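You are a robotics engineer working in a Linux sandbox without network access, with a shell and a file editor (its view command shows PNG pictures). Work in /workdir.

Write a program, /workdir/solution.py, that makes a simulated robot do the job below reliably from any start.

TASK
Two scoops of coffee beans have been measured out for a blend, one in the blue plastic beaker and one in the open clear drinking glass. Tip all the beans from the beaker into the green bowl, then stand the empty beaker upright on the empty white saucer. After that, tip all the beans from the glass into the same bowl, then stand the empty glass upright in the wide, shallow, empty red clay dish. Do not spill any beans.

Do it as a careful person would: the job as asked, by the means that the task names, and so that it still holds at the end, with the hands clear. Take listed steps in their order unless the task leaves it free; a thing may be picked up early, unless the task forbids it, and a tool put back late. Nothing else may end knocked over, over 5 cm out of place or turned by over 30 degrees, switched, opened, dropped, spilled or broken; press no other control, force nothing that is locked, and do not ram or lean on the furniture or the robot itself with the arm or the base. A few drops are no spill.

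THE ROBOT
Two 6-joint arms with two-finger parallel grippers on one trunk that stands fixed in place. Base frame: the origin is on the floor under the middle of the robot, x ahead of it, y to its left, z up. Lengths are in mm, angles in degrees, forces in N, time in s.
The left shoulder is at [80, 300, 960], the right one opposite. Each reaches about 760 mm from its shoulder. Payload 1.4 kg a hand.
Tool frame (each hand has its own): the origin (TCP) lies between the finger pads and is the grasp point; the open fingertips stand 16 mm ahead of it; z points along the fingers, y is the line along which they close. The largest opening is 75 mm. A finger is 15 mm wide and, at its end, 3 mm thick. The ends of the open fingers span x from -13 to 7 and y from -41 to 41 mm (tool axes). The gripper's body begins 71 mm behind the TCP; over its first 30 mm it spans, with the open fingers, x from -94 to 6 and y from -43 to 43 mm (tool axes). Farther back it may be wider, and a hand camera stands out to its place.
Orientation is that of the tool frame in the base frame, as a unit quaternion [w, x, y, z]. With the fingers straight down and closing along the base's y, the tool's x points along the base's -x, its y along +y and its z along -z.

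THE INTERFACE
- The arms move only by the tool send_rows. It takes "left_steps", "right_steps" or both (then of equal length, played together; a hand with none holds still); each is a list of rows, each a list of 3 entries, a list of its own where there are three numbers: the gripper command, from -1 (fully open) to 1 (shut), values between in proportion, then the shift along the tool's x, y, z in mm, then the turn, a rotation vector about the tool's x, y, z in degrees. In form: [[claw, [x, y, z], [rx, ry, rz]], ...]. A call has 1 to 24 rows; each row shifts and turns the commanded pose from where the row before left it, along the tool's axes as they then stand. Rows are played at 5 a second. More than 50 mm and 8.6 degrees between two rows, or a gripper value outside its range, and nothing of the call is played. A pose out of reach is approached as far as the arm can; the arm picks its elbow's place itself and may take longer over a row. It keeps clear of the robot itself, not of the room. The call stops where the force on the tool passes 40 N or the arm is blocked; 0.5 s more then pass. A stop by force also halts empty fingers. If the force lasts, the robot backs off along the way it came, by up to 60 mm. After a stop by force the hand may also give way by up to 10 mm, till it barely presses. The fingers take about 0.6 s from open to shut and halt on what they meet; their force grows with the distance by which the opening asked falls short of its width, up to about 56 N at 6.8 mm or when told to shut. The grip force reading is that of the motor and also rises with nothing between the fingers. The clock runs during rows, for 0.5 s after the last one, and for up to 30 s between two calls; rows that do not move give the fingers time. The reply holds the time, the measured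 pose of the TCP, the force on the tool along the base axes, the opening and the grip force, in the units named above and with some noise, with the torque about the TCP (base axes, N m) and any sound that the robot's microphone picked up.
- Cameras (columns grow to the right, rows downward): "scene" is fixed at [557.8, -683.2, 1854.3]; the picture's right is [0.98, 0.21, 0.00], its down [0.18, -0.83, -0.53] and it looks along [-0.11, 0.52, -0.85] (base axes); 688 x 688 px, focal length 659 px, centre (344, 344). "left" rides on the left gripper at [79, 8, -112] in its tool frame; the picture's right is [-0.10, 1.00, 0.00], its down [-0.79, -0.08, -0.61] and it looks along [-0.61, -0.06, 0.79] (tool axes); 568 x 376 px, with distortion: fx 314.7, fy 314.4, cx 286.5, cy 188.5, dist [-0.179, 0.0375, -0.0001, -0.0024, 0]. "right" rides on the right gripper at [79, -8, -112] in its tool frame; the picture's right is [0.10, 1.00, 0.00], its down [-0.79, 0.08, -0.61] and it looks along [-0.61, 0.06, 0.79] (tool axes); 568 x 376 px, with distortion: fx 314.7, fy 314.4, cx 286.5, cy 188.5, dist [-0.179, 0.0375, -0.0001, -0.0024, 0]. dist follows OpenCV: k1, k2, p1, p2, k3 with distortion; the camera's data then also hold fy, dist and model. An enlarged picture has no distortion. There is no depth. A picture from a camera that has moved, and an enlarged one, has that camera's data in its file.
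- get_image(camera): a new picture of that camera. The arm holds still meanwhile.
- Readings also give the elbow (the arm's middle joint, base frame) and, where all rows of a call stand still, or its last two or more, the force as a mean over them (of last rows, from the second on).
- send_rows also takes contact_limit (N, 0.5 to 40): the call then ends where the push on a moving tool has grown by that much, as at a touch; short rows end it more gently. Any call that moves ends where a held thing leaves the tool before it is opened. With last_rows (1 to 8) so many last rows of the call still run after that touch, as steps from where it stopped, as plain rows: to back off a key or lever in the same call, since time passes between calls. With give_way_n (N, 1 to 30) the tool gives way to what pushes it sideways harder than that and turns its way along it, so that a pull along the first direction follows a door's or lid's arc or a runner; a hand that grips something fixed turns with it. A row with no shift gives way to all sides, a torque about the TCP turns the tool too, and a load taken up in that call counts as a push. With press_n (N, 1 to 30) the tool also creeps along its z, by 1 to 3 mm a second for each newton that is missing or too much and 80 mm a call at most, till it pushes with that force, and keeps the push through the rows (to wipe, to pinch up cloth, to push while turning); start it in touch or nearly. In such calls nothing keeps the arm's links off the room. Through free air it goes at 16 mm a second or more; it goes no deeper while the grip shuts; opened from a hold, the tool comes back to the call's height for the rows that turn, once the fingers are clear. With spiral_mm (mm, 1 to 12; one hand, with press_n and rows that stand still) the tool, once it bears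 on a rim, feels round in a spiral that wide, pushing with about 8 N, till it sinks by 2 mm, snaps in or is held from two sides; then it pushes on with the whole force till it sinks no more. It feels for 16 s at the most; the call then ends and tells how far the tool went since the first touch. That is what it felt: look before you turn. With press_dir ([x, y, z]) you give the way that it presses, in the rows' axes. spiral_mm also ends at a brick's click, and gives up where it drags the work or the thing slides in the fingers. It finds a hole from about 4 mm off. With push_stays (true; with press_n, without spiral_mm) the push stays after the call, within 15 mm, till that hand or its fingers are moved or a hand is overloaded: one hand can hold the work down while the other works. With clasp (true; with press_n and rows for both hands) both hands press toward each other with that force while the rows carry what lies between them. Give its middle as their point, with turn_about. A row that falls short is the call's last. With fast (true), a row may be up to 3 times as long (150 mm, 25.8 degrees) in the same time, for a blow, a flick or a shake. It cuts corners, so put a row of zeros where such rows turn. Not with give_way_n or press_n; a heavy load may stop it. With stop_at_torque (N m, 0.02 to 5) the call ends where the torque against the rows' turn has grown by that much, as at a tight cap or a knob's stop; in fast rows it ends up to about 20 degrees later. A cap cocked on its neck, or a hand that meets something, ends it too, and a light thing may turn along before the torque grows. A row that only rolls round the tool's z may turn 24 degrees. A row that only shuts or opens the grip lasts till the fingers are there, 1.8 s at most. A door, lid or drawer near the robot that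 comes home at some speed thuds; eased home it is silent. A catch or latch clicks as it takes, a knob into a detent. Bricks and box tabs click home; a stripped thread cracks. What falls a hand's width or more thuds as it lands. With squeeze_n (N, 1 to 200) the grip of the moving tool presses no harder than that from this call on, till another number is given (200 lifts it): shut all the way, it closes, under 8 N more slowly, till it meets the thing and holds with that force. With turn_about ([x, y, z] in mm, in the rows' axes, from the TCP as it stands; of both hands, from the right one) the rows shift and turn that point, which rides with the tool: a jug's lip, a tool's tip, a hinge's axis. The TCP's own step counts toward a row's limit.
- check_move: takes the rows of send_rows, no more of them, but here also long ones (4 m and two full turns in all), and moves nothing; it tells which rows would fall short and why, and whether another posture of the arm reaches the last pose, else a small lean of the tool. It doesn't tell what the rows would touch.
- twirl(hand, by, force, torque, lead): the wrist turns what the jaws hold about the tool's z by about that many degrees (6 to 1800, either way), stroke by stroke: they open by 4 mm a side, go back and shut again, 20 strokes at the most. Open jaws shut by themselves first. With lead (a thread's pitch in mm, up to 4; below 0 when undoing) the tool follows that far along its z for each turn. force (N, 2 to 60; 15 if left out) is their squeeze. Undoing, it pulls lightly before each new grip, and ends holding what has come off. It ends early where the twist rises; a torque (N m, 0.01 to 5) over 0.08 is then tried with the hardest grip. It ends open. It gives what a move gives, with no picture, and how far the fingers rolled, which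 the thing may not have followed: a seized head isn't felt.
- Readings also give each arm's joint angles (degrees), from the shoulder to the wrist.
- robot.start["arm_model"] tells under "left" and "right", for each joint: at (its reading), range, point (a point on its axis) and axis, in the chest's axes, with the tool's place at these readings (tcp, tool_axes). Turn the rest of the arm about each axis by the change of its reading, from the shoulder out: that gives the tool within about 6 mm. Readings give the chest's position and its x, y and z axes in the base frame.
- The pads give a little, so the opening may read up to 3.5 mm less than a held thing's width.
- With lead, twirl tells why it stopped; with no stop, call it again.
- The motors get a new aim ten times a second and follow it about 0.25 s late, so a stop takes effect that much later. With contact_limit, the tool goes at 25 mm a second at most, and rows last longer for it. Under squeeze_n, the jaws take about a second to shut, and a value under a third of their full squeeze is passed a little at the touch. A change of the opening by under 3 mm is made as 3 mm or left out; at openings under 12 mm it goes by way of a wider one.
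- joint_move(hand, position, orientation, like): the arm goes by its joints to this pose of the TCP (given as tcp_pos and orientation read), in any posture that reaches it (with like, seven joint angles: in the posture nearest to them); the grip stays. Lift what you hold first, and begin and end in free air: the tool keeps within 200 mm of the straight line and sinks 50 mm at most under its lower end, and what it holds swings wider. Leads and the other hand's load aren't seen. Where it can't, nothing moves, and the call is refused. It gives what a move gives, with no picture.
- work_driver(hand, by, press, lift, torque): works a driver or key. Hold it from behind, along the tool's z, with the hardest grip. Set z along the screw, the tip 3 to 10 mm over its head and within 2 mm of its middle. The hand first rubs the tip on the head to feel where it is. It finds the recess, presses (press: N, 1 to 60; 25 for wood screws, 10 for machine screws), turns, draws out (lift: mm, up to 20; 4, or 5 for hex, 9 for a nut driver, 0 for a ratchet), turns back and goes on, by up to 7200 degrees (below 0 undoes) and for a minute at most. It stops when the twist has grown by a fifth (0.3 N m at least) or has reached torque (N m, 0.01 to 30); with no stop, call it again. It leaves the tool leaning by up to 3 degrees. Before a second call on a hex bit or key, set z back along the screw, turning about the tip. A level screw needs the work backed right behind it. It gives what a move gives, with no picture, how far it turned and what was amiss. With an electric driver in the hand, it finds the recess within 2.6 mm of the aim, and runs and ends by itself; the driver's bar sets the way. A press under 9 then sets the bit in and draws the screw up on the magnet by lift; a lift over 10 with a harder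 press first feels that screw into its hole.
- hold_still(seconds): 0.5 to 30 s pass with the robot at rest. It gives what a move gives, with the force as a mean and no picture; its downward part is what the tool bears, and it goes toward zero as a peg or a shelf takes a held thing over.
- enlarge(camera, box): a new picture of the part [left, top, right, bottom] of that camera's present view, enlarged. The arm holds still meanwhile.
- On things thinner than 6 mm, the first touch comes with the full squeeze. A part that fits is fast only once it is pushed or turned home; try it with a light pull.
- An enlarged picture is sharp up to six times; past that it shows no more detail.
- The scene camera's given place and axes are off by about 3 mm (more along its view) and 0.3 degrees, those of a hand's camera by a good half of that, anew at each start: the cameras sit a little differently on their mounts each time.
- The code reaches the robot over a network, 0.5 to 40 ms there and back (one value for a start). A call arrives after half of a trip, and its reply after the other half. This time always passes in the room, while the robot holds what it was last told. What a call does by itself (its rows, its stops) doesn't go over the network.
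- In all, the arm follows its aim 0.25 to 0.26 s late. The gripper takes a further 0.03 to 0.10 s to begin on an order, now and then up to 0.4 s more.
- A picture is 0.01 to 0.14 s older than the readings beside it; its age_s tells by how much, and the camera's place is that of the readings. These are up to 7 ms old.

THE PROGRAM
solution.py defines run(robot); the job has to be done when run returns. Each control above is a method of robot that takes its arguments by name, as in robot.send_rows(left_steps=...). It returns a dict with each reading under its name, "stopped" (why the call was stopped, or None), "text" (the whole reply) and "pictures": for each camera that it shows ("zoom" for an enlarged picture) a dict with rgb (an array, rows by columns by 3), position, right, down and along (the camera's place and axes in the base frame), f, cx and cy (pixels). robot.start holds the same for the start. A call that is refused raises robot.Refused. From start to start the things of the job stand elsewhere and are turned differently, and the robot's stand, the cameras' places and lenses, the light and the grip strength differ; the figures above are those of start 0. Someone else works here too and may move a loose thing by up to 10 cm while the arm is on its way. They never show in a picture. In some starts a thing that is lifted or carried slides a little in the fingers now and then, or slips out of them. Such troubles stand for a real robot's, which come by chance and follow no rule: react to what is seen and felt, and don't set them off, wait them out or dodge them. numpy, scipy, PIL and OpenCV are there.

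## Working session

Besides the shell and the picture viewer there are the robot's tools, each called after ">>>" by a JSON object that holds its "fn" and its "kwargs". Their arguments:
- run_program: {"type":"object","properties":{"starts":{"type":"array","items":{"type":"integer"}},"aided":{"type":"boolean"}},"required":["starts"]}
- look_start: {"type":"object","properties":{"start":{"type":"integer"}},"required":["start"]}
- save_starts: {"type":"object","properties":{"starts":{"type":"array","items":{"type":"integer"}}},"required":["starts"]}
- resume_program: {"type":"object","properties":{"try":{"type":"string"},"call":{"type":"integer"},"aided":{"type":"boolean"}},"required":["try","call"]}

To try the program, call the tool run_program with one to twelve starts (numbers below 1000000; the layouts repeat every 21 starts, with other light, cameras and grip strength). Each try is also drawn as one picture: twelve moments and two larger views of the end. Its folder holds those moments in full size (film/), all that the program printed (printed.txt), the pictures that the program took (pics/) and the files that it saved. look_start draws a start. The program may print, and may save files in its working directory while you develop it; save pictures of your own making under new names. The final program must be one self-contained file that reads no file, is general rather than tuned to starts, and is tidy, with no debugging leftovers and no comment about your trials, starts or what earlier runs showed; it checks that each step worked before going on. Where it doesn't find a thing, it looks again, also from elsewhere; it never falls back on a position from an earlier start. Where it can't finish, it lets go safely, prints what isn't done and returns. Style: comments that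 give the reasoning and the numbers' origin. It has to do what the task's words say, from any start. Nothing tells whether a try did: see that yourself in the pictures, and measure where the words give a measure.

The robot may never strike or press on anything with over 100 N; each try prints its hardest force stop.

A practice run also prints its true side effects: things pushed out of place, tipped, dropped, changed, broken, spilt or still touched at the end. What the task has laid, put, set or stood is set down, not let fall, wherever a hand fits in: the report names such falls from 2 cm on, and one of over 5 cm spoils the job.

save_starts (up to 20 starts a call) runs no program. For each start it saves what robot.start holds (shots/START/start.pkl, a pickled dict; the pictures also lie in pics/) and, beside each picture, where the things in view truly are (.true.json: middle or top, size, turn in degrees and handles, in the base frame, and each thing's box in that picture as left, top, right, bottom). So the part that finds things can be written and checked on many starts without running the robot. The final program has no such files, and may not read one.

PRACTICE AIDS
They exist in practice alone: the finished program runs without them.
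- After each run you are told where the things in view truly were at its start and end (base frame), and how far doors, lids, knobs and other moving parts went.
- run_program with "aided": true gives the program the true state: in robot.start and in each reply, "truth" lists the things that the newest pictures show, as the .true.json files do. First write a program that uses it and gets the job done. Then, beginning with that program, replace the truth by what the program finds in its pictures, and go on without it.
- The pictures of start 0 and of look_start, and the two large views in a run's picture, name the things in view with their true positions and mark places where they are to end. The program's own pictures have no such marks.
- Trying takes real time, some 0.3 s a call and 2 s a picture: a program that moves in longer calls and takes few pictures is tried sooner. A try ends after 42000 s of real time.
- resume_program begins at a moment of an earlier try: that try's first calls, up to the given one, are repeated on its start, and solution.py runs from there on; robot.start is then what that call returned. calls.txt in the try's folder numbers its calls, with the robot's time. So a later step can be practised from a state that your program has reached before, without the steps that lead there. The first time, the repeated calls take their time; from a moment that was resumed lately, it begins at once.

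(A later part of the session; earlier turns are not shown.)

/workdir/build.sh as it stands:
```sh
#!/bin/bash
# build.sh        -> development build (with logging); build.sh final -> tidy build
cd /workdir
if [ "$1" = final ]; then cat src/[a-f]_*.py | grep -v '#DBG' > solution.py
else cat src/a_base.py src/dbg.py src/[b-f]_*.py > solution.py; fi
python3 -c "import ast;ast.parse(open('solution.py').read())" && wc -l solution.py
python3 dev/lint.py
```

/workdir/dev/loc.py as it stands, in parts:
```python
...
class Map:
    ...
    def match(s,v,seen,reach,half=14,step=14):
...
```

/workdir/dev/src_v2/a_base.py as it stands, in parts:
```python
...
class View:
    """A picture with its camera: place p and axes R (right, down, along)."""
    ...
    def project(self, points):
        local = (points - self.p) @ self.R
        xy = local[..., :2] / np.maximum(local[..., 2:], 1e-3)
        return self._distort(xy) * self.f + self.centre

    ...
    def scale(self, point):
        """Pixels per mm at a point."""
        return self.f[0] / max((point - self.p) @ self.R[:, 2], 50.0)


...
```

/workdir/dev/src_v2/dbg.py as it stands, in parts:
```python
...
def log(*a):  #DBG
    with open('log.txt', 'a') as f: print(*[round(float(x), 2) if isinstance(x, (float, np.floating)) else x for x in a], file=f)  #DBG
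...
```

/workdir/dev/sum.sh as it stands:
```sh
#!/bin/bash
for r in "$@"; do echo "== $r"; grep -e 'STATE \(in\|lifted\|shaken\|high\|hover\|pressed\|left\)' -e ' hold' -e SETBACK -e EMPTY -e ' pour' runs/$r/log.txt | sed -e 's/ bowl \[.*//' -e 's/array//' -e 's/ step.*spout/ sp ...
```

```bash
cd /workdir && n=$(grep -n 'SETBACK the glass has slid' runs/018_start100/log.txt | tail -1 | cut -d: -f1); tail -n +$((n-4)) runs/018_start100/log.txt | sed -e 's/ droop \[[^]]*\]//' -e 's/ sd \[.*//' -e 's/ bowl \[.*//' | tr -s ' ' | cut -c1-210 | head -60
```

```text
STATE down (array([-12.6, -3. , -2.1]), 6, [611.0, -125.0, 947.0], [898.0, 997.0]) believed [-26. 0. -1.1] 1.85
 r t 489.0 n 3 at [ 612.2 -128.6 936.5] miss [0.3 0.1 0.8] [ 0. -0.1 0.1 -0.2 0. 0. ] q [18.4 37.1 74.6 22.2 94.1 6.7] F [-0.3, -0.1, -0.1] op 75.0 
 r t 491.8 n 11 at [ 549. -142.5 944.2] miss [ 0.3 -0.1 -3.1] [-0.1 0.4 0.1 -0.2 -0.4 -0.4] q [19.2 22.4 95.2 16.6 94.4 6.9] F [4.7, 1.3, -0.1] op 75.0 
STATE left (array([-47.5, -3.1, 47.2]), 0, [606.0, -126.0, 945.0], [900.0, 990.0]) believed None 0.0
SETBACK the glass has slid too far and needs a new grip
 r t 492.9 n 3 at [ 549. -142.5 944.2] miss [ 0.3 -0.1 -3.1] [-0.1 0.4 0.1 -0.2 -0.4 -0.4] q [19.2 22.4 95.2 16.6 94.4 6.9] F [5.2, 0.9, 0.9] op 75.0 
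 r t 495.7 n 11 at [ 485.7 -156.4 952.4] miss [ 0.2 0.3 -2.6] [-0. 0.2 0.5 -0.7 -0.2 -0.1] q [ 20.3 8.4 111.4 14.4 95. 7.6] F [6.2, 1.6, 1.5] op 75.0 
 r t 501.1 n 24 at [ 275.4 -476.5 1044. ] miss [ 1.3 -1.9 0.5] [ 0. -0.3 0.6 -1.2 0.3 -0. ] q [-40.5 -32.8 124.8 39.7 89.7 1.7] F [2.9, -0.2, 3.7] op 75.0 
 r t 502.6 n 5 at [ 187. -486.5 1045.5] miss [-2. -2.2 0.5] [-1.5 -0.6 0.6 -0.8 -1.3 -1.1] q [-59.3 -44.7 128.6 47.4 86.5 -1.1] F [-2.1, -1.9, 0.5] op 75.0 
 check beaker 3.56 [ 0.5 -2. 0. ] edge 0.78 346.38 old 1.0
 check bowl 8.33 [0. 0. 0.] edge 1.0 511.96 old 1.0
 check saucer 6.61 [-1. -1. 0.] edge 1.0 343.54 old 1.0
 check dish 7.56 [0. 0. 0.] edge 0.85 580.62 old 1.0
 check glass 3.78 [-13. -2.5 0. ] edge 0.68 396.29 old 0.23
 search scene glass [ 614.5 -127.5 900. ] hint 0.59 edge 0.68 398.07 rating 0.68
 search scene glass [ 565.5 -198.5 900. ] hint 0.3 edge 0.21 400.21 rating 0.21
 search scene glass [ 746.5 -124. 900. ] hint 0.29 edge 0.29 404.67 rating 0.29
PLACES {'saucer': [576.5, 294.0, 900.0], 'dish': [537.5, -274.5, 900.0], 'bowl': [648.5, 26.5, 900.0], 'beaker': [576.5, 294.0, 905.0], 'glass': [614.5, -127.5, 900.0]}
 reach [ 614.5 -127.5 900. ] cost 1.5 turn 0.0 pitch 28.0 height 52.0
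 r t 509.1 n 24 at [ 533.2 -216.7 1073.5] miss [-2.7 -2.8 -6.1] [-0.4 -0.3 1.1 -0. -0.3 -0.2] q [ 9.8 -0.5 107.8 5.8 89.2 1.9] F [-4.1, -0.9, -1.9] op 75.0 
 r t 510.4 n 4 at [ 537.7 -153.3 1089.2] miss [-1.2 -3. -2.3] [-0.4 -0.3 0.8 -0.3 -0.4 -0.2] q [ 17. 0.8 108. -2. 89.3 2.1] F [0.2, 0.3, 1.7] op 75.0 
 check saucer 6.61 [-1. -1. 0.] edge 1.0 343.54 old 1.0
 check dish 7.56 [0. 0. 0.] edge 0.81 488.73 old 1.0
 check bowl 8.33 [0. 0. 0.] edge 1.0 511.96 old 1.0
 check beaker 3.56 [ 0.5 -2. 0. ] edge 0.77 346.38 old 1.0
 check glass 3.78 [0. 0.5 0. ] edge 0.71 398.47 old 1.0
 r t 513.9 n 12 at [ 558.8 -143.5 995. ] miss [11. 4.9 32.1] [ 0. -1.7 -0.1 -5. -0.2 0.5] q [ 17.5 11.7 114.5 -15.5 89.6 2.8] F [-0.2, -0.2, 4.8] op 75.0 
 r t 514.7 n 1 at [ 559.5 -145.7 993. ] miss [11.8 2.7 30.2] [-0.4 -1.4 -0.6 -4.1 -0.7 0.3] q [ 17.1 12. 114. -14.6 89.1 2.6] F [-5.5, -1.9, 7.7] op 75.0 
 r t 515.4 n 1 at [ 558.5 -143.7 991.9] miss [10.8 4.8 29.1] [-0.1 -1.3 -1. -3.2 -0.5 0.5] q [ 17.4 12.1 113.6 -13.7 89.3 2.8] F [-4.9, -2.0, 9.9] op 75.0 
SETBACK the arm bears on something
 r t 516.5 n 3 at [ 558.5 -143.7 991.9] miss [10.8 4.8 29.1] [-0.1 -1.3 -1. -3.2 -0.5 0.5] q [ 17.4 12.1 113.6 -13.7 89.3 2.8] F [-5.7, -3.3, 10.9] op 75.0 
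 r t 519.3 n 11 at [ 479.3 -171.4 956.9] miss [-17.3 -7.7 -45.8] [-0. 2.5 1. 5.8 0.5 -0.5] q [ 17.2 0. 128.1 -6.7 89.6 2.2] F [4.9, 1.3, -0.3] op 75.0 
 r t 524.8 n 24 at [ 260.2 -470.5 1013.2] miss [-15.8 10.6 -32.5] [-0.5 2. 1.6 5.1 -0.2 -1.2] q [-42.4 -33.3 129.4 40.4 87.9 -0.6] F [1.2, -3.2, 3.5] op 75.0 
 r t 526.3 n 5 at [ 175.6 -469.2 1016.6] miss [-13.4 15.1 -28.4] [-1. 1.9 1.5 5.4 -0.4 -1.2] q [-58.8 -42.2 129.5 53.6 87.4 -1.2] F [-0.1, -0.7, 2.0] op 75.0 
 check beaker 3.56 [ 0.5 -2. 0. ] edge 0.78 346.38 old 1.0
 check bowl 8.33 [0. 0. 0.] edge 1.0 511.96 old 1.0
 check saucer 6.61 [-1. -1. 0.] edge 1.0 343.54 old 1.0
 check dish 7.56 [0. 0. 0.] edge 0.84 563.95 old 1.0
 check glass 3.78 [13. 5.5 0. ] edge 0.16 377.6 old 0.38
 search scene glass [ 562.5 -210.5 900. ] hint 0.31 edge 0.21 400.67 rating 0.21
 search scene glass [ 746.5 -124. 900. ] hint 0.3 edge 0.28 404.67 rating 0.28
 search scene glass [ 812. -113. 900.] hint 0.44 edge 0.44 409.42 rating 0.44
 search scene glass [416.5 255.5 900. ] hint 0.43 edge 0.36 383.66 rating 0.36
 search scene glass [ 813. -179.5 900. ] hint 0.39 edge 0.13 411.74 rating 0.13
 search scene glass [ 790. -448. 900.] hint 0.36 edge 0.54 157.01 rating 0.34
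 search scene glass [432.5 225.5 900. ] hint 0.35 edge 0.21 381.95 rating 0.21
 l t 534.7 n 13 at [ 284.3 303.9 1045.2] miss [-0.7 3.9 0.3] [-1.9 -0.3 0.1 -0. -1.3 -0.9] q [ -4. -47.4 127.7 48.6 86.6 -0.5] F [0.0, 0.6, 0.8] op 75.0 
 r t 537.7 n 12 at [ 262.2 -304.8 1017.2] miss [-22.8 -4.7 -27.8] [-1.5 1.4 1.4 6. -0.6 -1.9] q [ -2.7 -43.9 129.6 54.9 88.2 -0.5] F [-1.2, -2.1, -1.9] op 75.0 
 search scene glass [ 812. -113. 900.] hint 0.44 edge 0.43 408.2 rating 0.43
 search scene glass [414. 259. 900.] hint 0.42 edge 0.37 384.24 rating 0.37
 search scene glass [ 813. -179.5 900. ] hint 0.38 edge 0.13 411.74 rating 0.13
 search scene glass [ 393. -413. 900.] hint 0.36 edge 0.3 406.0 rating 0.3
 search scene glass [ 790. -447.5 900. ] hint 0.35 edge 0.52 157.03 rating 0.33
 l t 545.1 n 15 at [ 307.8 54.9 1056.9] miss [ 0.3 2.4 -3.1] [-0.5 -0.2 0.9 -0.3 -0.5 -0.4] q [46.2 5. 80.9 69.4 89.5 2.8] F [-2.3, 2.8, -4.4] op 75.0 
 sight left [46.2 5. 80.9 69.4 89.5 2.8] innov [ 0.8 1.2 -0.6] [ 0.4 -0.3 -0.1]
 search left glass [ 481.5 -236. 900. ] hint 0.5 edge 0.4 326.88 rating 0.4
 search left glass [690. 111. 900.] hint 0.45 edge 0.34 418.07 rating 0.34
 search left glass [645. 117.5 900. ] hint 0.37 edge 0.09 481.06 rating 0.09
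 search left glass [ 519. -269. 904.] hint 0.37 edge 0.06 407.73 rating 0.06
 search left glass [575. 139.5 900. ] hint 0.35 edge 0.18 505.27 rating 0.18
```

```bash
cd /workdir && dev/sum.sh 018_start4 | sed -n '/hold glass/,$p' | grep -v -e hover -e ' pour' | cut -c1-135
```

```text
 hold glass [62.6 -0.8 45.2] 30.19 rating 0.71
STATE lifted (([30.4, -1.1, 17.3]), 15, [529.0, -124.0, 1063.0], [1008.0, 1119.0]) believed [23.7 0. 22.5] 14.51
STATE high (([30.6, -0.7, 17.6]), 5, [525.0, -125.0, 1002.0], [953.0, 1051.0]) believed [23.7 0. 22.5] 4.98
 hold glass [65.3 0. 42. ] 29.19 rating 0.71
STATE high (([29.8, -0.8, 18.1]), 6, [528.0, -124.0, 1004.0], [954.0, 1054.0]) believed [26. 0. 20.1] 4.87
STATE pressed (([29.4, -0.8, 16.6]), 1, [533.0, -122.0, 945.0], [900.0, 991.0]) believed [26. 0. 20.1] 1.53
STATE left (([ 5.1, 0.7, 78.1]), 0, [533.0, -122.0, 945.0], [900.0, 990.0]) believed None 0.0
SETBACK the glass has slid too far and needs a new grip
STATE in (([5.9, 0.4, 7.6]), 0, [533.0, -122.0, 945.0], [900.0, 990.0]) believed None 0.0
 hold glass [59.9 -1.5 52.9] 31.77 rating 0.62
STATE lifted (([27.1, -2.2, 24.8]), 16, [534.0, -124.0, 1060.0], [1003.0, 1116.0]) believed [21.6 0. 29.2] 15.32
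STATE high (([23.6, 0.3, 21.7]), 4, [523.0, -126.0, 1008.0], [960.0, 1056.0]) believed [21.6 0. 29.2] 4.71
 hold glass [59.5 -0.8 45.8] 30.77 rating 0.7
STATE high (([23.9, -0.1, 21.7]), 5, [528.0, -124.0, 1003.0], [954.0, 1052.0]) believed [20.8 0. 22.8] 4.71
STATE pressed (([24.4, 0.4, 21.5]), 1, [534.0, -122.0, 945.0], [900.0, 991.0]) believed [20.8 0. 22.8] 1.75
STATE left (([-4.7, 0.3, 81.1]), 0, [534.0, -123.0, 945.0], [900.0, 990.0]) believed None 0.0
SETBACK the glass has slid too far and needs a new grip
STATE in (([ 4.4, -1.1, 8.2]), 0, [534.0, -123.0, 945.0], [900.0, 990.0]) believed None 0.0
 hold glass [36.6 0. 27.8] 31.03 rating 0.69
STATE lifted (([1.2, 0.6, 4.1]), 14, [524.0, -125.0, 1098.0], [1043.0, 1154.0]) believed [-1.9 0. 4.6] 15.72
 hold glass [36.4 0.8 29.2] 30.03 rating 0.75
STATE shaken (([-6.5, 1.6, 3.5]), 111, [661.0, -17.0, 1060.0], [1007.0, 1113.0]) believed [-2.6 0. 6.7] 110.43
 hold glass [21.8 0. 24.8] 35.03 rating 0.69
EMPTY? glass 0.72 87.0 visible 0.55
 hold glass [17.5 0.8 21.7] 34.03 rating 0.67
STATE high (([-16.9, 3. , -6. ]), 1, [527.0, -122.0, 1000.0], [954.0, 1046.0]) believed [-19.8 0. -3.4] 1.35
 hold glass [17.5 0. 19.7] 34.03 rating 0.64
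STATE pressed (([-18.1, 3.4, -6.8]), 2, [532.0, -120.0, 946.0], [899.0, 992.0]) believed [-19.8 0. -5.4] 1.77
STATE left (([-51.4, 2.1, 51.9]), 0, [532.0, -121.0, 945.0], [900.0, 990.0]) believed None 0.0
SETBACK the glass has slid too far and needs a new grip
STATE in (([ 1.3, -0.4, 7.9]), 0, [532.0, -121.0, 945.0], [900.0, 990.0]) believed None 0.0
 hold glass [38.2 0. 31. ] 31.71 rating 0.69
STATE lifted (([ 3.1, -1. , 6.5]), 12, [524.0, -124.0, 1091.0], [1037.0, 1144.0]) believed [-0. 0. 7.3] 15.77
 hold glass [38. 0. 31.1] 30.71 rating 0.68
EMPTY? glass 0.72 87.0 visible 0.51
 hold glass [36.9 0.8 26.6] 28.71 rating 0.71
 hold glass [36.9 0.8 27.3] 28.71 rating 0.69
STATE shaken (([-3.2, 2.9, 4. ]), 115, [650.0, -21.0, 1072.0], [1015.0, 1128.0]) believed [-2.5 0. 5.7] 114.8
 hold glass [32.4 0. 31.9] 33.71 rating 0.67
EMPTY? glass 0.74 87.0 visible 0.61
 hold glass [27.2 0.8 27.1] 34.71 rating 0.59
 hold glass [27. 0.8 28.6] 33.71 rating 0.68
STATE shaken (([-10.5, 2.1, 1.6]), 121, [633.0, -26.0, 1068.0], [1009.0, 1126.0]) believed [-10.5 0. 3.7] 121.01
 hold glass [11.5 0.8 29.1] 42.71 rating 0.6
EMPTY? glass 0.66 87.0 visible 0.55
STATE high (([-12.7, -1.4, 2.9]), 1, [527.0, -123.0, 995.0], [949.0, 1041.0]) believed [-21.6 0. -1.4] 4.19
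 hold glass [14.2 0. 29. ] 35.71 rating 0.7
STATE high (([-12.1, -0.9, 2.5]), 6, [524.0, -125.0, 996.0], [946.0, 1046.0]) believed [-22.3 0. 2.7] 4.36
STATE pressed (([-13.2, -0.1, 2.5]), 4, [528.0, -123.0, 947.0], [898.0, 995.0]) believed [-22.3 0. 2.7] 2.37
STATE left (([-48. , 1.1, 67.1]), 0, [531.0, -122.0, 945.0], [900.0, 990.0]) believed None 0.0
SETBACK the glass has slid too far and needs a new grip
SETBACK the glass has been moved
STATE in (([3.5, 0.9, 7.7]), 0, [573.0, -91.0, 945.0], [900.0, 990.0]) believed None 0.0
 hold glass [43.4 0. 27.8] 27.79 rating 0.72
STATE lifted (([ 5.7, -1.3, 6.9]), 16, [556.0, -97.0, 1095.0], [1039.0, 1151.0]) believed [3.6 0. 6.8] 15.65
STATE high (([5.9, 1.6, 8.9]), 6, [618.0, -272.0, 1006.0], [956.0, 1056.0]) believed [3.6 0. 6.8] 6.05
 hold glass [43.4 0.8 28.6] 27.79 rating 0.64
STATE pressed (([4.5, 2.9, 8.6]), 0, [623.0, -271.0, 949.0], [904.0, 994.0]) believed [3.6 0. 7.6] 0.65
STATE left (([-22.8, 5. , 71.1]), 0, [623.0, -271.0, 949.0], [904.0, 994.0]) believed None 0.0
```

```bash
cd /workdir && ./build.sh >/dev/null; ls runs/018_start100/film; awk '$2>508 && $2<527' runs/018_start100/calls.txt | tr '\n' ';'; echo; n=$(grep -n 'SETBACK the glass has been moved' runs/018_start4/log.txt | cut -d: -f1); sed -n "$((n-9)),$((n))p" runs/018_start4/log.txt | sed -e 's/ droop \[[^]]*\]//' -e 's/ sd \[.*//' | tr -s ' ' | cut -c1-120
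python3 - <<'EOF'
import re
for s in 112,19,4,100,107,120,102,114:
    t=0;out=[];on=False
    for l in open(f'runs/018_start{s}/log.txt'):
        m=re.match(r'\s+([lr]) t ([\d.]+).* op ([\d.]+)',l)
        if m: t=float(m.group(2));side=m.group(1);op=m.group(3)
        m=re.match(r'STATE (\w+) \(array\(\[\s*([-\d.]+)\s*,\s*([-\d.]+)\s*,\s*([-\d.]+)\s*\]\), (\d+)',l)
        if m and side=='r' and (m.group(1) in('in','lifted','shaken','high') or m.group(1)=='tilt' and int(m.group(5))<81):
            out.append('%s@%d:%.0f(%s)'%(m.group(1)[:2],t,-.883*float(m.group(2))-.469*float(m.group(4)),op[:4]))
    print(s,' '.join(out))
EOF
```

```text
00_0s.png
01_25s.png
02_53s.png
03_88s.png
04_116s.png
05_146s.png
06_181s.png
07_232s.png
08_293s.png
09_381s.png
10_476s.png
11_572s.png
510 509.1 s send_rows;511 510.4 s send_rows;512 510.5 s enlarge;513 510.6 s enlarge;514 510.7 s enlarge;515 510.8 s enlarge;516 510.9 s enlarge;517 513.9 s send_rows;518 514.7 s send_rows;519 515.4 s send_rows;520 516.5 s send_rows;521 519.3 s send_rows;522 524.8 s send_rows;523 526.3 s send_rows;524 526.3 s enlarge;525 526.5 s enlarge;526 526.6 s enlarge;527 526.7 s enlarge;528 526.8 s enlarge;
 check saucer 6.61 [0.5 0. 0. ] edge 1.0 270.56 old 1.0
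 check dish 7.56 [0. 0. 0.] edge 0.87 594.49 old 1.0
 check beaker 3.56 [0.5 0. 0. ] edge 0.99 395.69 old 1.0
 check glass 3.78 [-2. -0.5 0. ] edge 0.94 399.16 old 1.0
 r t 681.9 n 10 at [ 457.7 -143.9 956.5] miss [-4. -3. -6.3] [-0.2 -0.1 0.7 0.5 -0.3 -0.4] q [ 19.4 0.3 130.6 -11.4 87.6
 r t 682.7 n 1 at [ 459. -142. 958.1] miss [-2.8 -1.1 -4.7] [-0. 0. 0.6 0. -0.1 0.1] q [ 19.6 0.4 130.5 -11.9 87.8 0.5] 
 r t 683.4 n 1 at [ 460.7 -141.1 960.9] miss [-1. -0.2 -1.9] [-0. 0. 0.4 -0.4 -0.2 0.1] q [ 19.6 0.4 130.3 -12.3 87.7 0.
 sight right [ 19.6 0.4 130.3 -12.3 87.7 0.5] innov [ 0.1 -0.6 -0.1] [ 0. -0.1 -0.3]
 check glass 3.78 [-9.5 11.5 0. ] edge 0.12 377.03 old -0.6
SETBACK the glass has been moved
112 in@248:-9(75.0) li@255:-9(65.1) ti@271:-11(65.1) sh@283:-9(65.0) ti@309:-11(65.0) sh@326:-10(65.0) ti@364:-10(65.0) sh@389:-9(65.0) hi@410:-9(65.0)
19 in@240:-8(74.9) li@248:-11(65.3) ti@261:-11(65.3) sh@275:-11(65.3) ti@297:-12(65.3) sh@312:-10(65.3) ti@344:-11(64.1) sh@366:-10(64.1) hi@387:-8(64.1)
4 in@252:-7(74.9) in@285:-8(74.6) li@293:-35(65.5) hi@298:-35(65.5) hi@300:-35(65.5) in@340:-9(74.9) li@347:-36(65.5) hi@352:-31(65.5) hi@355:-31(65.5) in@395:-8(74.9) li@403:-3(62.4) ti@416:1(62.4) sh@428:4(62.4) hi@466:18(60.6) in@504:-5(74.9) li@512:-6(62.9) ti@546:-1(62.7) sh@560:1(62.7) ti@602:7(61.9) sh@622:9(61.9) hi@647:10(61.6) hi@650:10(61.6) in@710:-7(74.9) li@717:-8(64.0) hi@724:-9(64.0)
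100 in@264:-5(75.0) li@272:-40(65.8) hi@277:-40(65.8) in@318:-7(75.0) li@326:-10(63.2) ti@340:-12(63.2) sh@354:-11(63.2) ti@381:-8(63.0) sh@395:-6(63.0) ti@433:4(62.0) sh@456:4(62.0) hi@477:13(61.2) hi@480:13(61.2)
107 in@313:-7(74.9) li@320:-10(63.6) ti@333:-9(63.6) sh@346:-9(63.6) ti@376:-2(62.8) sh@391:0(62.4) ti@429:10(61.6) sh@456:17(60.8) hi@481:17(60.8) hi@484:17(60.8) in@517:-6(74.9) li@524:-7(63.6) hi@531:-9(63.6)
120 in@244:-7(75.1) li@252:-7(63.5) ti@266:-9(63.4) sh@279:-9(63.4) ti@317:-8(63.4) sh@333:-8(63.4) ti@359:-8(63.4) sh@388:-6(63.4) hi@410:-6(63.4) hi@413:-6(63.4)
102 in@246:-5(74.9) li@253:-8(64.8) ti@266:-7(64.8) sh@279:-6(64.8) ti@305:-7(64.8) sh@320:-7(64.8) ti@357:-7(64.8) sh@382:-8(64.8) hi@404:-7(64.8)
114 in@251:-9(75.0) li@258:-10(63.6) ti@272:-9(63.6) sh@285:-6(63.6) ti@309:-9(63.6) sh@326:-8(63.6) ti@351:-9(63.6) sh@378:-3(63.6) hi@403:-10(63.6)
```

```bash
cd /workdir && python3 - <<'EOF'
import re,glob,numpy as np
np.set_printoptions(precision=1,suppress=True)
E=[];H=[];DE=[];DH=[]
for f in glob.glob('runs/01[2468]_*/log.txt'):
    if '018_start100' in f: continue
    for l in open(f):
        m=re.match(r'\s+([lr]) t .* miss \[([^]]*)\] \[([^]]*)\] q \[[^]]*\] droop \[([^]]*)\].* op ([\d.]+)',l)
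        if m:
            lag=np.array(m.group(3).split(),float);d=np.array(m.group(4).split(),float)
            if float(m.group(5))>72: E.append(lag);DE.append(d)
            else: H.append(lag);DH.append(d)
            if float(m.group(5))>72 and abs(lag).max()>2.6: print(f[5:18],re.sub(' +',' ',l)[:150])
for n,X in ('empty',E),('held',H),('droopE',DE),('droopH',DH): print(n,len(X),abs(np.array(X)).max(0),np.percentile(abs(np.array(X)),99.5,0))
EOF
cat src/a_base.py > solution.py && cat >> solution.py <<'EOF'
def run(robot):
    sc = View(robot.get_image(camera='scene')['pictures']['scene'])
    P = np.array([560, -140, 960.]); half = int(190 * sc.scale(P)); u, v = sc.project(P).astype(int).tolist()
    r = robot.enlarge(camera='scene', box=[u - half, v - half, u + half, v + half])
    cv2.imwrite('k.png', r['pictures']['zoom']['rgb'][..., ::-1])
EOF
```

```text
012_start100/  l t 34.2 n 24 at [ 515.9 225. 1124.5] miss [ -4.1 -25. -25.5] [ 3.8 2.4 -1.9 -0.8 -2. -40.9] q [ 9.9 -10.3 109.3 8.2 102.5 51.8] droop [0. 0. 0. 0. 0
012_start100/  l t 149.5 n 24 at [ 230.5 492.2 1046.5] miss [41.4 7.9 1.5] [ 8.1 5.3 -0.7 -6.2 0.7 0.7] q [-54.1 -39.5 126.2 41.1 85.3 -2.7] droop [0. 0. 0. 0. 0. 0
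012_start100/  r t 166.4 n 24 at [ 513.1 -223.3 1125.4] miss [ -6.9 26.7 -24.6] [ 4. 2.1 -2.2 -0.5 -2.5 -45.1] q [ 10.7 -7.7 108.3 9.3 103.1 47.9] droop [0. 0. 0. 0
012_start100/  r t 296.2 n 24 at [ 373.4 -452.2 1044. ] miss [184.3 32.1 -1. ] [ 30.4 25.9 -10.8 -16.7 0.2 0.8] q [-27.1 -18. 117.2 31.5 88.3 1. ] droop [0. 0. 0. 0
012_start110/  l t 35.6 n 24 at [ 513.8 221.5 1121.5] miss [ -6.1 -28.5 -28.5] [ 4.3 2.4 -2. -0.5 -2.1 -44.9] q [ 10.5 -5.8 106.5 9.2 103.7 48.6] droop [0. 0. 0. 0.
012_start110/  l t 136.0 n 24 at [ 272.3 478.9 1034.8] miss [ 83.3 -5.4 -10.2] [ 14.7 7.9 2.4 -14.2 -0.1 0.2] q [-40.2 -34.7 129. 33.3 90.8 2.6] droop [0. 0. 0. 0. 
012_start110/  r t 153.7 n 24 at [ 514.6 -221.3 1124.5] miss [ -5.4 28.7 -25.5] [ 4.1 2.6 -2.9 -0. -2.4 -45.3] q [ 11.3 -2.4 103. 12.8 105.3 44.6] droop [0. 0. 0. 0
012_start110/  r t 257.5 n 24 at [ 229.9 -494.7 1056.7] miss [ 40.9 -10.3 11.7] [ 4.8 6.6 -3.6 -5.1 -0.4 0. ] q [-42.9 -34.9 123.3 44.2 97. 3.3] droop [0. 0. 0. 0. 
012_start103/  l t 35.4 n 24 at [ 514.3 223.2 1124.2] miss [ -5.7 -26.8 -25.7] [ 4. 2.5 -2.6 -0.2 -2.4 -45.1] q [ 11.3 -5.9 105.7 10.9 106.1 44.4] droop [0. 0. 0. 0
012_start103/  l t 132.3 n 24 at [ 249.2 493.5 1045.7] miss [60.2 9.2 0.7] [ 9.7 7.4 -0.3 -10.2 0.9 0.7] q [-43.8 -36. 126.2 38.6 94.9 -0.7] droop [0. 0. 0. 0. 0. 0
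012_start103/  r t 149.3 n 24 at [ 512.6 -223.3 1123.5] miss [ -7.4 26.7 -26.5] [ 3.9 2. -2.1 -0.3 -2.6 -45. ] q [ 9.3 -3.7 104. 13.4 100.7 48. ] droop [0. 0. 0. 0.
012_start103/  r t 251.5 n 24 at [ 231.3 -495.3 1051.8] miss [ 42.2 -11. 6.9] [ 5.3 6.7 -2.6 -6.1 -0.2 -0. ] q [-45.4 -34.8 124.1 44. 92.1 4.8] droop [0. 0. 0. 0. 0
012_start106/  l t 35.7 n 24 at [ 513.5 223.3 1124.1] miss [ -6.5 -26.7 -25.9] [ 3.9 2.1 -2.1 0.1 -1.9 -40.5] q [ 9.7 -7.1 107.3 9.8 101.9 41.5] droop [0. 0. 0. 0. 
012_start106/  l t 88.0 n 24 at [ 314.4 432.5 1065.1] miss [125.4 -51.8 20.1] [ 28. 1.2 6.2 -22.9 -0. 0.6] q [-29.3 -42. 132.7 24.9 87.7 -9.9] droop [0. 0. 0. 0. 0.
012_start106/  l t 96.1 n 24 at [ 440.6 147.6 1111.8] miss [ 9.9 43.1 -6.5] [-6.1 -1.3 -0.2 4.3 -0.2 -0.3] q [ 21.2 -21.6 127.7 -7.9 88.4 -8.8] droop [0. 0. 0. 0. 0
012_start106/  l t 197.2 n 24 at [ 291.2 489.9 1052.4] miss [102.2 5.6 7.4] [ 16. 14. -4.5 -12.4 -0.1 0.2] q [-40.9 -29.6 121.9 35.6 88.2 -10.4] droop [0. 0. 0. 0. 
012_start106/  r t 215.0 n 24 at [ 513.2 -223.8 1121.8] miss [ -6.8 26.2 -28.2] [ 3.9 2.5 -2.3 0. -2.5 -45.2] q [ 11.6 -5.4 106.1 10.5 104.2 46.3] droop [0. 0. 0. 0
012_start108/  l t 34.2 n 24 at [ 514.6 224.5 1126.7] miss [ -5.4 -25.5 -23.3] [ 3.5 2.2 -2.1 -0.5 -2.7 -40.9] q [ 10.8 -7.8 107.4 6.5 103.5 48.4] droop [0. 0. 0. 0
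012_start108/  l t 133.1 n 24 at [ 392.7 458.1 1050. ] miss [203.7 -26.2 5. ] [ 31.1 25.3 -7.2 -26.1 0.1 0.7] q [-26.1 -18.8 119.8 19.4 88.7 -3. ] droop [0. 0. 0. 0
012_start108/  r t 151.2 n 24 at [ 513.3 -221.9 1121.9] miss [ -6.6 28.2 -28.1] [ 4. 2.2 -2.2 -0. -2.3 -45. ] q [ 8.2 1. 100. 16.2 99.5 47.9] droop [0. 0. 0. 0. 0. 
012_start102/  l t 34.4 n 24 at [ 514.4 222.6 1125.7] miss [ -5.5 -27.4 -24.3] [ 4. 2.5 -2.7 -0.2 -2.3 -44.8] q [ 10.6 -3.9 104.1 11. 102.9 43.6] droop [0. 0. 0. 0.
012_start102/  l t 126.8 n 24 at [ 378.5 474. 1058.7] miss [189.5 -10.2 13.8] [ 23.5 27.1 -12. -21.6 -1.4 -0.5] q [-26.8 -15.6 114.9 27.1 92.1 -0.1] droop [0. 0. 0.
012_start102/  r t 145.3 n 24 at [ 514.3 -224.6 1124.5] miss [ -5.7 25.4 -25.5] [ 3.9 2.2 -1.9 -0.4 -1.9 -40.5] q [ 10.2 -8.9 108.3 6.3 103.6 51.1] droop [0. 0. 0. 
012_start102/  r t 246.5 n 24 at [ 272.1 -500.5 1042.8] miss [ 83.1 -16.2 -2.2] [ 13.3 10.9 -0.3 -14.6 0.7 0.4] q [-46.3 -33.9 126.6 30.8 87.6 -2.2] droop [0. 0. 0.
012_start101/  l t 34.9 n 24 at [ 513.6 222.5 1122.7] miss [ -6.3 -27.5 -27.3] [ 4. 2.1 -1.6 -0.4 -1.9 -40.6] q [ 9.3 -5.8 105.9 9.3 101.4 48.8] droop [0. 0. 0. 0. 
012_start101/  l t 137.2 n 24 at [ 228.5 476.8 1036.6] miss [39.5 -7.5 -8.4] [ 8.2 2.2 2.6 -6.4 -0.5 -0.4] q [-46.3 -40.2 128.5 40.5 89.5 -1.6] droop [0. 0. 0. 0. 0
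012_start101/  r t 153.9 n 24 at [ 513.5 -221.9 1122.3] miss [ -6.5 28.1 -27.7] [ 4. 2.4 -2.5 0.2 -2.5 -44.9] q [ 9.9 -1.9 102.7 13. 102.1 48.3] droop [0. 0. 0. 0. 
014_start105/  l t 35.1 n 24 at [ 514.6 223.2 1127.1] miss [ -5.4 -26.8 -22.8] [ 4.1 2.2 -2.1 -0.5 -1.8 -40.5] q [ 10.1 -10.7 110.2 8.4 101.7 51.7] droop [0. 0. 0. 
014_start105/  l t 136.7 n 24 at [ 418. 450.2 1050. ] miss [229. -34.1 5.1] [ 38.7 29.9 -11.4 -24.3 3.3 3. ] q [-26.4 -15. 115.2 24.4 84.3 -2.4] droop [0. 0. 0. 0. 
014_start105/  r t 155.4 n 24 at [ 513.9 -222.9 1125.4] miss [ -6.1 27.1 -24.6] [ 3.9 2.3 -2.8 0. -2.6 -45.2] q [ 10.3 -2.1 103.1 16.2 103.1 44. ] droop [0. 0. 0. 0
012_start109/  l t 34.6 n 24 at [ 513.9 222.8 1125.5] miss [ -6.1 -27.3 -24.5] [ 4. 2.3 -2.5 -0.2 -2.4 -45. ] q [ 10.6 -5.3 105.6 11.3 105.6 48.6] droop [0. 0. 0. 0
012_start109/  l t 140.6 n 24 at [ 207.6 490.8 1048.4] miss [18.6 6.5 3.4] [ 2.5 2.8 -0.8 -3.2 -0. -0. ] q [-49.7 -39.9 126.7 45.5 94.6 4.3] droop [0. 0. 0. 0. 0. 0
012_start109/  r t 157.7 n 24 at [ 514.2 -222.3 1123.3] miss [ -5.8 27.7 -26.7] [ 4. 2.5 -2.5 -0.1 -2.6 -44.8] q [ 9.9 -5.2 105.5 10.8 100.7 45.9] droop [0. 0. 0. 0
012_start109/  r t 258.9 n 24 at [ 276.2 -496.1 1050.2] miss [ 87.2 -11.8 5.2] [ 11.7 12. -2.8 -13.2 -0.7 -0.4] q [-41.1 -31. 124.5 34.8 89.8 0.6] droop [0. 0. 0. 0
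012_start107/  l t 35.1 n 24 at [ 513.7 224.3 1124.2] miss [ -6.3 -25.7 -25.8] [ 3.9 2.2 -1.9 -0.3 -1.9 -40.8] q [ 11.9 -8.5 108.1 8.4 105.5 49.5] droop [0. 0. 0. 0
012_start107/  l t 143.9 n 24 at [ 209. 490.6 1042.3] miss [20. 6.3 -2.7] [ 3.3 2.6 0.7 -4.1 -0.1 0. ] q [-54.4 -42.6 127. 44. 89.2 -4. ] droop [0. 0. 0. 0. 0. 0.] 
012_start107/  r t 160.4 n 24 at [ 513. -225.4 1122.6] miss [ -7. 24.6 -27.3] [ 3.9 2.1 -2.1 -0.1 -2.2 -45. ] q [ 9. -6.4 107.2 9.7 101.3 48.9] droop [0. 0. 0. 0. 0
012_start107/  r t 267.8 n 24 at [ 209. -490.9 1048. ] miss [20. -6.6 3.1] [ 3.1 2.7 -0.6 -3.5 0. -0.2] q [-54.4 -39.5 125.8 44.2 87.8 1.2] droop [0. 0. 0. 0. 0. 0.
014_start58/l  l t 35.3 n 24 at [ 514.3 224.8 1125. ] miss [ -5.7 -25.2 -25. ] [ 3.7 2.1 -2.1 -0.1 -1.9 -40.6] q [ 9.5 -5.9 105.6 8.1 102.4 52.4] droop [0. 0. 0. 0.
014_start58/l  l t 137.7 n 24 at [ 230.9 489.4 1040.7] miss [41.8 5.1 -4.3] [ 7.2 4.8 0.8 -7.4 0.3 -0.1] q [-47.6 -38.3 127.4 38.1 90.7 1.7] droop [0. 0. 0. 0. 0. 0
014_start58/l  r t 154.4 n 24 at [ 513.8 -223.2 1122.8] miss [ -6.2 26.8 -27.2] [ 3.9 2.4 -2.6 0.3 -2.4 -44.9] q [ 9.6 -3.1 104.1 9.5 102. 47.6] droop [0. 0. 0. 0. 
014_start58/l  r t 217.0 n 24 at [ 273. -472.5 1047.6] miss [84. 11.8 2.6] [ 14.5 8.6 -1.5 -10.7 -0.3 -0.3] q [-36.3 -32. 125.6 35.1 92.8 4. ] droop [0. 0. 0. 0. 0.
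014_start58/l  r t 224.3 n 24 at [ 517.2 -190.6 1095.7] miss [ -4.1 -40.9 -9.7] [-4.3 -1.9 1.1 4.4 0.6 0.5] q [ 12.9 -2. 111.7 -5.2 90.4 2.7] droop [0. 0. 0. 0. 0. 
014_start58/l  r t 318.7 n 24 at [ 211.4 -484.3 1040.3] miss [22.3 -0. -4.7] [ 4.1 2.1 1. -4. 0.4 0.4] q [-46.8 -38.5 128.1 41.8 93.3 4.5] droop [0. 0. 0. 0. 0. 0.]
012_start111/  l t 35.0 n 24 at [ 513.9 223.9 1123.8] miss [ -6.1 -26.1 -26.1] [ 4.1 2.1 -1.6 -0.5 -1.6 -40.5] q [ 9.9 -9. 108.8 10. 102.2 51.6] droop [0. 0. 0. 0. 
012_start111/  l t 139.9 n 24 at [ 230.3 491.4 1045.4] miss [41.2 7.1 0.4] [ 7.6 4.9 -0.2 -6.5 0.3 0.5] q [-53.8 -38.8 126.1 42.3 84.6 -2.4] droop [0. 0. 0. 0. 0. 0
012_start111/  r t 156.9 n 24 at [ 514.5 -225.2 1126.9] miss [ -5.5 24.9 -23.1] [ 3.9 2.1 -1.8 -0.9 -1.9 -40.8] q [ 11. -11.6 110.1 9.2 106. 50.6] droop [0. 0. 0. 0
012_start111/  r t 268.7 n 24 at [ 249.6 -502.5 1041. ] miss [ 60.6 -18.2 -4. ] [ 10.5 7.8 0.9 -12. 0.8 1.1] q [-52.4 -37.3 127.4 36.9 87. -4.5] droop [0. 0. 0. 0. 
014_start52/l  l t 35.4 n 24 at [ 514.2 223.9 1123.5] miss [ -5.8 -26.1 -26.4] [ 3.8 2.3 -2.3 -0.2 -2.3 -45. ] q [ 8.5 -2.2 103.1 12.7 100.9 43.8] droop [0. 0. 0. 0
014_start52/l  l t 133.6 n 24 at [ 360.1 456.9 1052.8] miss [171.1 -27.4 7.8] [ 24.2 22.1 -8.9 -18.2 -1.3 -0.4] q [-26.6 -17.7 116.6 31.1 92.2 0.1] droop [0. 0. 0. 
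014_start52/l  r t 151.6 n 24 at [ 514.3 -223.9 1124.8] miss [ -5.7 26.1 -25.2] [ 3.8 2.3 -2.3 -0. -2. -40.4] q [ 10.8 -6.1 105.9 10.1 102.8 49.5] droop [0. 0. 0. 0
012_start104/  l t 35.8 n 24 at [ 514.7 224.3 1127.9] miss [ -5.3 -25.7 -22.1] [ 3.9 2.2 -2.4 -0.2 -1.8 -40.4] q [ 9.5 -8.9 108.5 6.3 102.2 52.8] droop [0. 0. 0. 0.
012_start104/  l t 142.1 n 24 at [ 271.9 485.4 1034.8] miss [ 82.8 1.1 -10.2] [ 15.1 8.6 2. -13.9 0. 0.5] q [-46.1 -35.6 128.9 31.3 84.8 -0.9] droop [0. 0. 0. 0. 0.
012_start104/  r t 159.4 n 24 at [ 514.1 -222.5 1122.7] miss [ -6. 27.5 -27.3] [ 4.1 2.5 -2.3 -0.4 -2.3 -45. ] q [ 11.3 -5.4 106. 9.1 103.7 47.5] droop [0. 0. 0. 0.
012_start104/  r t 264.6 n 24 at [ 210.2 -491.3 1048.3] miss [21.1 -7. 3.3] [ 3.2 2.7 -0.4 -4.1 0.4 0.1] q [-49.8 -41.1 127.2 43.3 91.6 2.6] droop [0. 0. 0. 0. 0. 0
012_start105/  l t 40.4 n 24 at [ 514.3 225.4 1125.6] miss [ -5.7 -24.6 -24.3] [ 3.7 2. -1.7 -0.8 -2.3 -40.5] q [ 9.6 -10.9 110.7 8.1 101.2 51.6] droop [0. 0. 0. 0.
012_start105/  l t 56.4 n 24 at [ 227.9 468.9 1053.7] miss [ 38.8 -15.3 8.7] [11.1 4.8 -4.5 1.8 0.5 1. ] q [-54.7 -39.9 121.5 50.7 81.3 -5.2] droop [0. 0. 0. 0. 0. 
012_start105/  l t 62.9 n 24 at [ 453.8 172.7 1110.6] miss [ 8.8 41.4 -7.2] [-6.3 -0.9 -0.5 4.2 -0.6 -0.4] q [ 17.3 -25.2 130.1 -8.9 86.6 0.8] droop [0. 0. 0. 0. 0.
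012_start105/  l t 71.0 n 24 at [ 210. 486.7 1047.9] miss [20.9 2.4 2.9] [ 4.3 0.9 0.6 -3.8 -0.4 0. ] q [-61.5 -43.8 126.6 45.1 80.4 -6.2] droop [0. 0. 0. 0. 0. 0.]
012_start105/  l t 106.7 n 24 at [ 452.3 173. 1111.8] miss [ 7.1 41.9 -6.2] [-6.1 -1.4 -0.3 4.3 -0.2 -0.5] q [ 17.4 -25.6 130.3 -8.9 86.9 0.8] droop [0. 0. 0. 0. 0.
012_start105/  l t 114.8 n 24 at [ 211.6 486.2 1047.8] miss [22.6 1.9 2.8] [ 5.2 1.2 0.4 -3.7 0.5 0.6] q [-60.3 -43.6 126.5 45. 81.5 -5.5] droop [0. 0. 0. 0. 0. 0.]
012_start105/  l t 150.5 n 24 at [ 453.8 172.4 1110.7] miss [ 8.7 41.3 -7.2] [-6.1 -0.8 -0.6 4.5 -0.2 -0.6] q [ 17.4 -25.1 130. -8.8 86.9 0.7] droop [0. 0. 0. 0. 0.
012_start105/  l t 158.7 n 24 at [ 211.2 483.3 1048.4] miss [22.2 -0.9 3.4] [ 5.7 0.4 0.6 -3.4 0.9 0.8] q [-59.8 -44.3 126.6 45.3 81.9 -5.4] droop [0. 0. 0. 0. 0. 0
012_start105/  l t 194.8 n 24 at [ 454.2 172.5 1112. ] miss [ 9. 41.4 -6. ] [-6.2 -0.8 -0.7 4.4 -0.3 -0.5] q [ 17.3 -25.1 129.9 -8.9 86.8 0.8] droop [0. 0. 0. 0. 0.
012_start105/  l t 202.9 n 24 at [ 211.2 484. 1047.6] miss [22.1 -0.2 2.6] [ 5.6 0.3 0.9 -3.8 0.9 1.1] q [-60. -44.4 126.9 44.9 81.9 -5.1] droop [0. 0. 0. 0. 0. 0.]
012_start105/  l t 228.8 n 24 at [ 227.2 468.4 1054.4] miss [ 38.1 -15.8 9.4] [11. 4.5 -4.5 1.9 0.5 0.9] q [-54.6 -40.2 121.5 50.6 81.5 -5.3] droop [0. 0. 0. 0. 0. 
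012_start105/  l t 235.4 n 24 at [ 454.5 171.3 1112.9] miss [ 9.4 40.2 -5. ] [-6. -0.7 -0.8 4.2 -0.2 -0.5] q [ 17.5 -25. 129.8 -9.1 86.9 0.8] droop [0. 0. 0. 0. 0. 
012_start105/  l t 337.1 n 24 at [ 434.8 444. 1054.7] miss [245.7 -40.2 9.7] [ 40.2 31.3 -11.5 -27.7 2.7 3.2] q [-24.5 -14.2 115. 21.1 84.4 -2.3] droop [0. 0. 0. 0.
012_start105/  l t 395.7 n 24 at [ 228.7 469.5 1056.9] miss [ 39.6 -14.7 11.9] [11.3 5.4 -5.5 2.2 0.9 1.1] q [-53.5 -40. 120.9 51.1 82.4 -4.5] droop [0. 0. 0. 0. 0.
012_start105/  r t 409.9 n 24 at [ 512.4 -224.7 1123.8] miss [ -7.6 25.3 -26.2] [ 3.6 1.9 -1.8 -0.6 -2.8 -45. ] q [ 10. -2.6 104.1 15.5 102.8 44.2] droop [0. 0. 0. 
012_start105/  l t 443.9 n 24 at [ 228.7 467.9 1056.1] miss [ 39.6 -16.3 11.2] [11.7 4.9 -5. 2.1 1. 1.2] q [-53.2 -40.5 121.3 51. 82.5 -4.5] droop [0. 0. 0. 0. 0. 0
012_start105/  l t 475.1 n 24 at [ 229.8 468.6 1058.6] miss [ 40.8 -15.7 13.6] [12.2 5.2 -5.6 2.2 1.5 1.2] q [-52.7 -40.2 120.7 51.1 83. -4.5] droop [0. 0. 0. 0. 0.
012_start105/  l t 579.2 n 24 at [ 230.6 467.6 1059.3] miss [ 41.5 -16.7 14.3] [12.7 5.2 -5.8 2.4 1.8 1.4] q [-52.4 -40.1 120.4 51.3 83.2 -4.4] droop [0. 0. 0. 0. 0
012_start105/  l t 611.9 n 24 at [ 230. 469.5 1058. ] miss [ 40.9 -14.8 13. ] [12.1 5.4 -5.6 2.1 1.5 1.2] q [-53. -39.9 120.6 51. 82.9 -4.6] droop [0. 0. 0. 0. 0. 0
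012_start105/  l t 644.5 n 24 at [ 230.2 469.2 1058.5] miss [ 41.1 -15.1 13.5] [12.2 5.8 -6. 2.6 1.5 1.2] q [-52.9 -39.5 120.1 51.5 82.9 -4.7] droop [0. 0. 0. 0. 0.
012_start105/  l t 752.9 n 24 at [ 228.8 468.5 1057.6] miss [ 39.7 -15.8 12.7] [11.8 5.2 -5.5 2.4 1.1 1.1] q [-53.5 -40. 120.5 51.4 82.4 -4.9] droop [0. 0. 0. 0. 0.
014_start100/  l t 35.3 n 24 at [ 516.5 225.6 1125.1] miss [ -3.5 -24.4 -24.8] [ 3.7 2.5 -2.1 -0.6 -2. -40.6] q [ 9.8 -10.1 109.1 8.3 102.5 52. ] droop [0. 0. 0. 0.
014_start100/  l t 138.6 n 24 at [ 251.1 494.4 1039.2] miss [62.1 10.1 -5.8] [ 11.6 6.9 1.4 -11.4 1.2 1.1] q [-50.4 -37.8 128.4 35.6 85.7 -2. ] droop [0. 0. 0. 0. 0
014_start100/  r t 155.7 n 24 at [ 513.3 -222.1 1125.3] miss [ -6.7 27.9 -24.7] [ 4.2 2.3 -2.5 -0.1 -2.4 -45. ] q [ 10.8 -7.5 107.9 9.7 103.1 47.9] droop [0. 0. 0. 
014_start100/  r t 253.6 n 24 at [ 210.1 -489.8 1044. ] miss [21.1 -5.5 -1. ] [ 3.6 3. -0.1 -3.6 0.1 -0. ] q [-53.7 -41.1 127.5 44.8 88.4 0.2] droop [0. 0. 0. 0. 0.
empty 1438 [40.2 31.3 12.  27.7  3.3 45.3] [15.8 11.8  6.  14.5  2.5 45. ]
held 3060 [ 4.1  5.7  7.2  6.   9.6 15.4] [0.4 1.3 2.3 3.2 2.6 1.7]
droopE 1438 [0.5 0.6 1.9 0.7 0.8 0.4] [0.2 0.4 1.3 0.6 0.3 0.3]
droopH 3060 [0.5 1.7 4.7 3.5 2.4 1.7] [0.3 1.3 4.5 2.7 2.2 1.4]
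```

>>> {"fn": "resume_program", "kwargs": {"try": "018_start100", "call": 517, "aided": true}}

```text
start 100: the program ran to its end; ended at 514 s after 2 calls; force stops 0; side effects: juice glass is still touched; picture: runs/019_start100/film.png
truly, at the start (base frame, mm): tooth mug middle [513.0, 161.0, 945.0], turned 168.0 degrees; green bowl middle [633.0, 22.0, 938.0], turned -179.0 degrees; saucer middle [568.0, 293.0, 908.0], turned 80.0 degrees; juice glass middle [619.0, -124.0, 945.0], turned 67.0 degrees; clay dish middle [529.0, -273.0, 918.0], turned 65.0 degrees; cutlery top drawer middle [602.0, 350.0, 760.0], slid to 0.0 (shut 0.0, open 270.0); linen top drawer middle [601.0, -260.0, 738.0], slid to 0.0 (shut 0.0, open 270.0); cutlery second drawer middle [602.0, 350.0, 597.0], slid to 0.0 (shut 0.0, open 270.0); sauce bowl middle [770.0, 310.0, 930.0], turned 90.0 degrees; tomato middle [800.0, 180.0, 928.0], turned 88.0 degrees; tomato middle [802.0, 121.0, 926.0], turned 93.0 degrees
truly, at the end (base frame, mm): tooth mug middle [570.0, 292.0, 950.0], turned -180.0 degrees; green bowl middle [641.0, 27.0, 938.0], turned 176.0 degrees; saucer middle [568.0, 293.0, 908.0], turned 80.0 degrees; juice glass middle [555.0, -83.0, 945.0], turned 67.0 degrees; clay dish middle [529.0, -273.0, 918.0], turned 65.0 degrees; lid of the coffee beans jar middle [800.0, -100.0, 1004.0], turned -90.0 degrees; jar of coffee beans middle [800.0, -100.0, 954.0], turned -90.0 degrees; linen top drawer middle [601.0, -260.0, 738.0], slid to 0.0 (shut 0.0, open 270.0); walnut middle [846.0, -246.0, 916.0], turned -90.0 degrees; walnut middle [876.0, -212.0, 917.0], turned 179.0 degrees; walnut middle [870.0, -263.0, 918.0], turned 5.0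 degrees; steel cup middle [870.0, -10.0, 928.0], turned 90.0 degrees; walnut dish middle [880.0, -240.0, 912.0], turned 90.0 degrees; tomato middle [802.0, 121.0, 926.0], turned 93.0 degrees; walnut middle [901.0, -244.0, 914.0], turned 95.0 degrees; orange half middle [790.0, -440.0, 930.0], turned 90.0 degrees
truly, parts that move: cutlery top drawer slides from 0 (shut) to 270 (open) mm: 0 at the start, 0 to 0 on the way, 0 at the end; linen top drawer slides from 0 (shut) to 270 (open) mm: 0 at the start, 0 to 0 on the way, 0 at the end; cutlery second drawer slides from 0 (shut) to 270 (open) mm: 0 at the start, 0 to 0 on the way, 0 at the end
```

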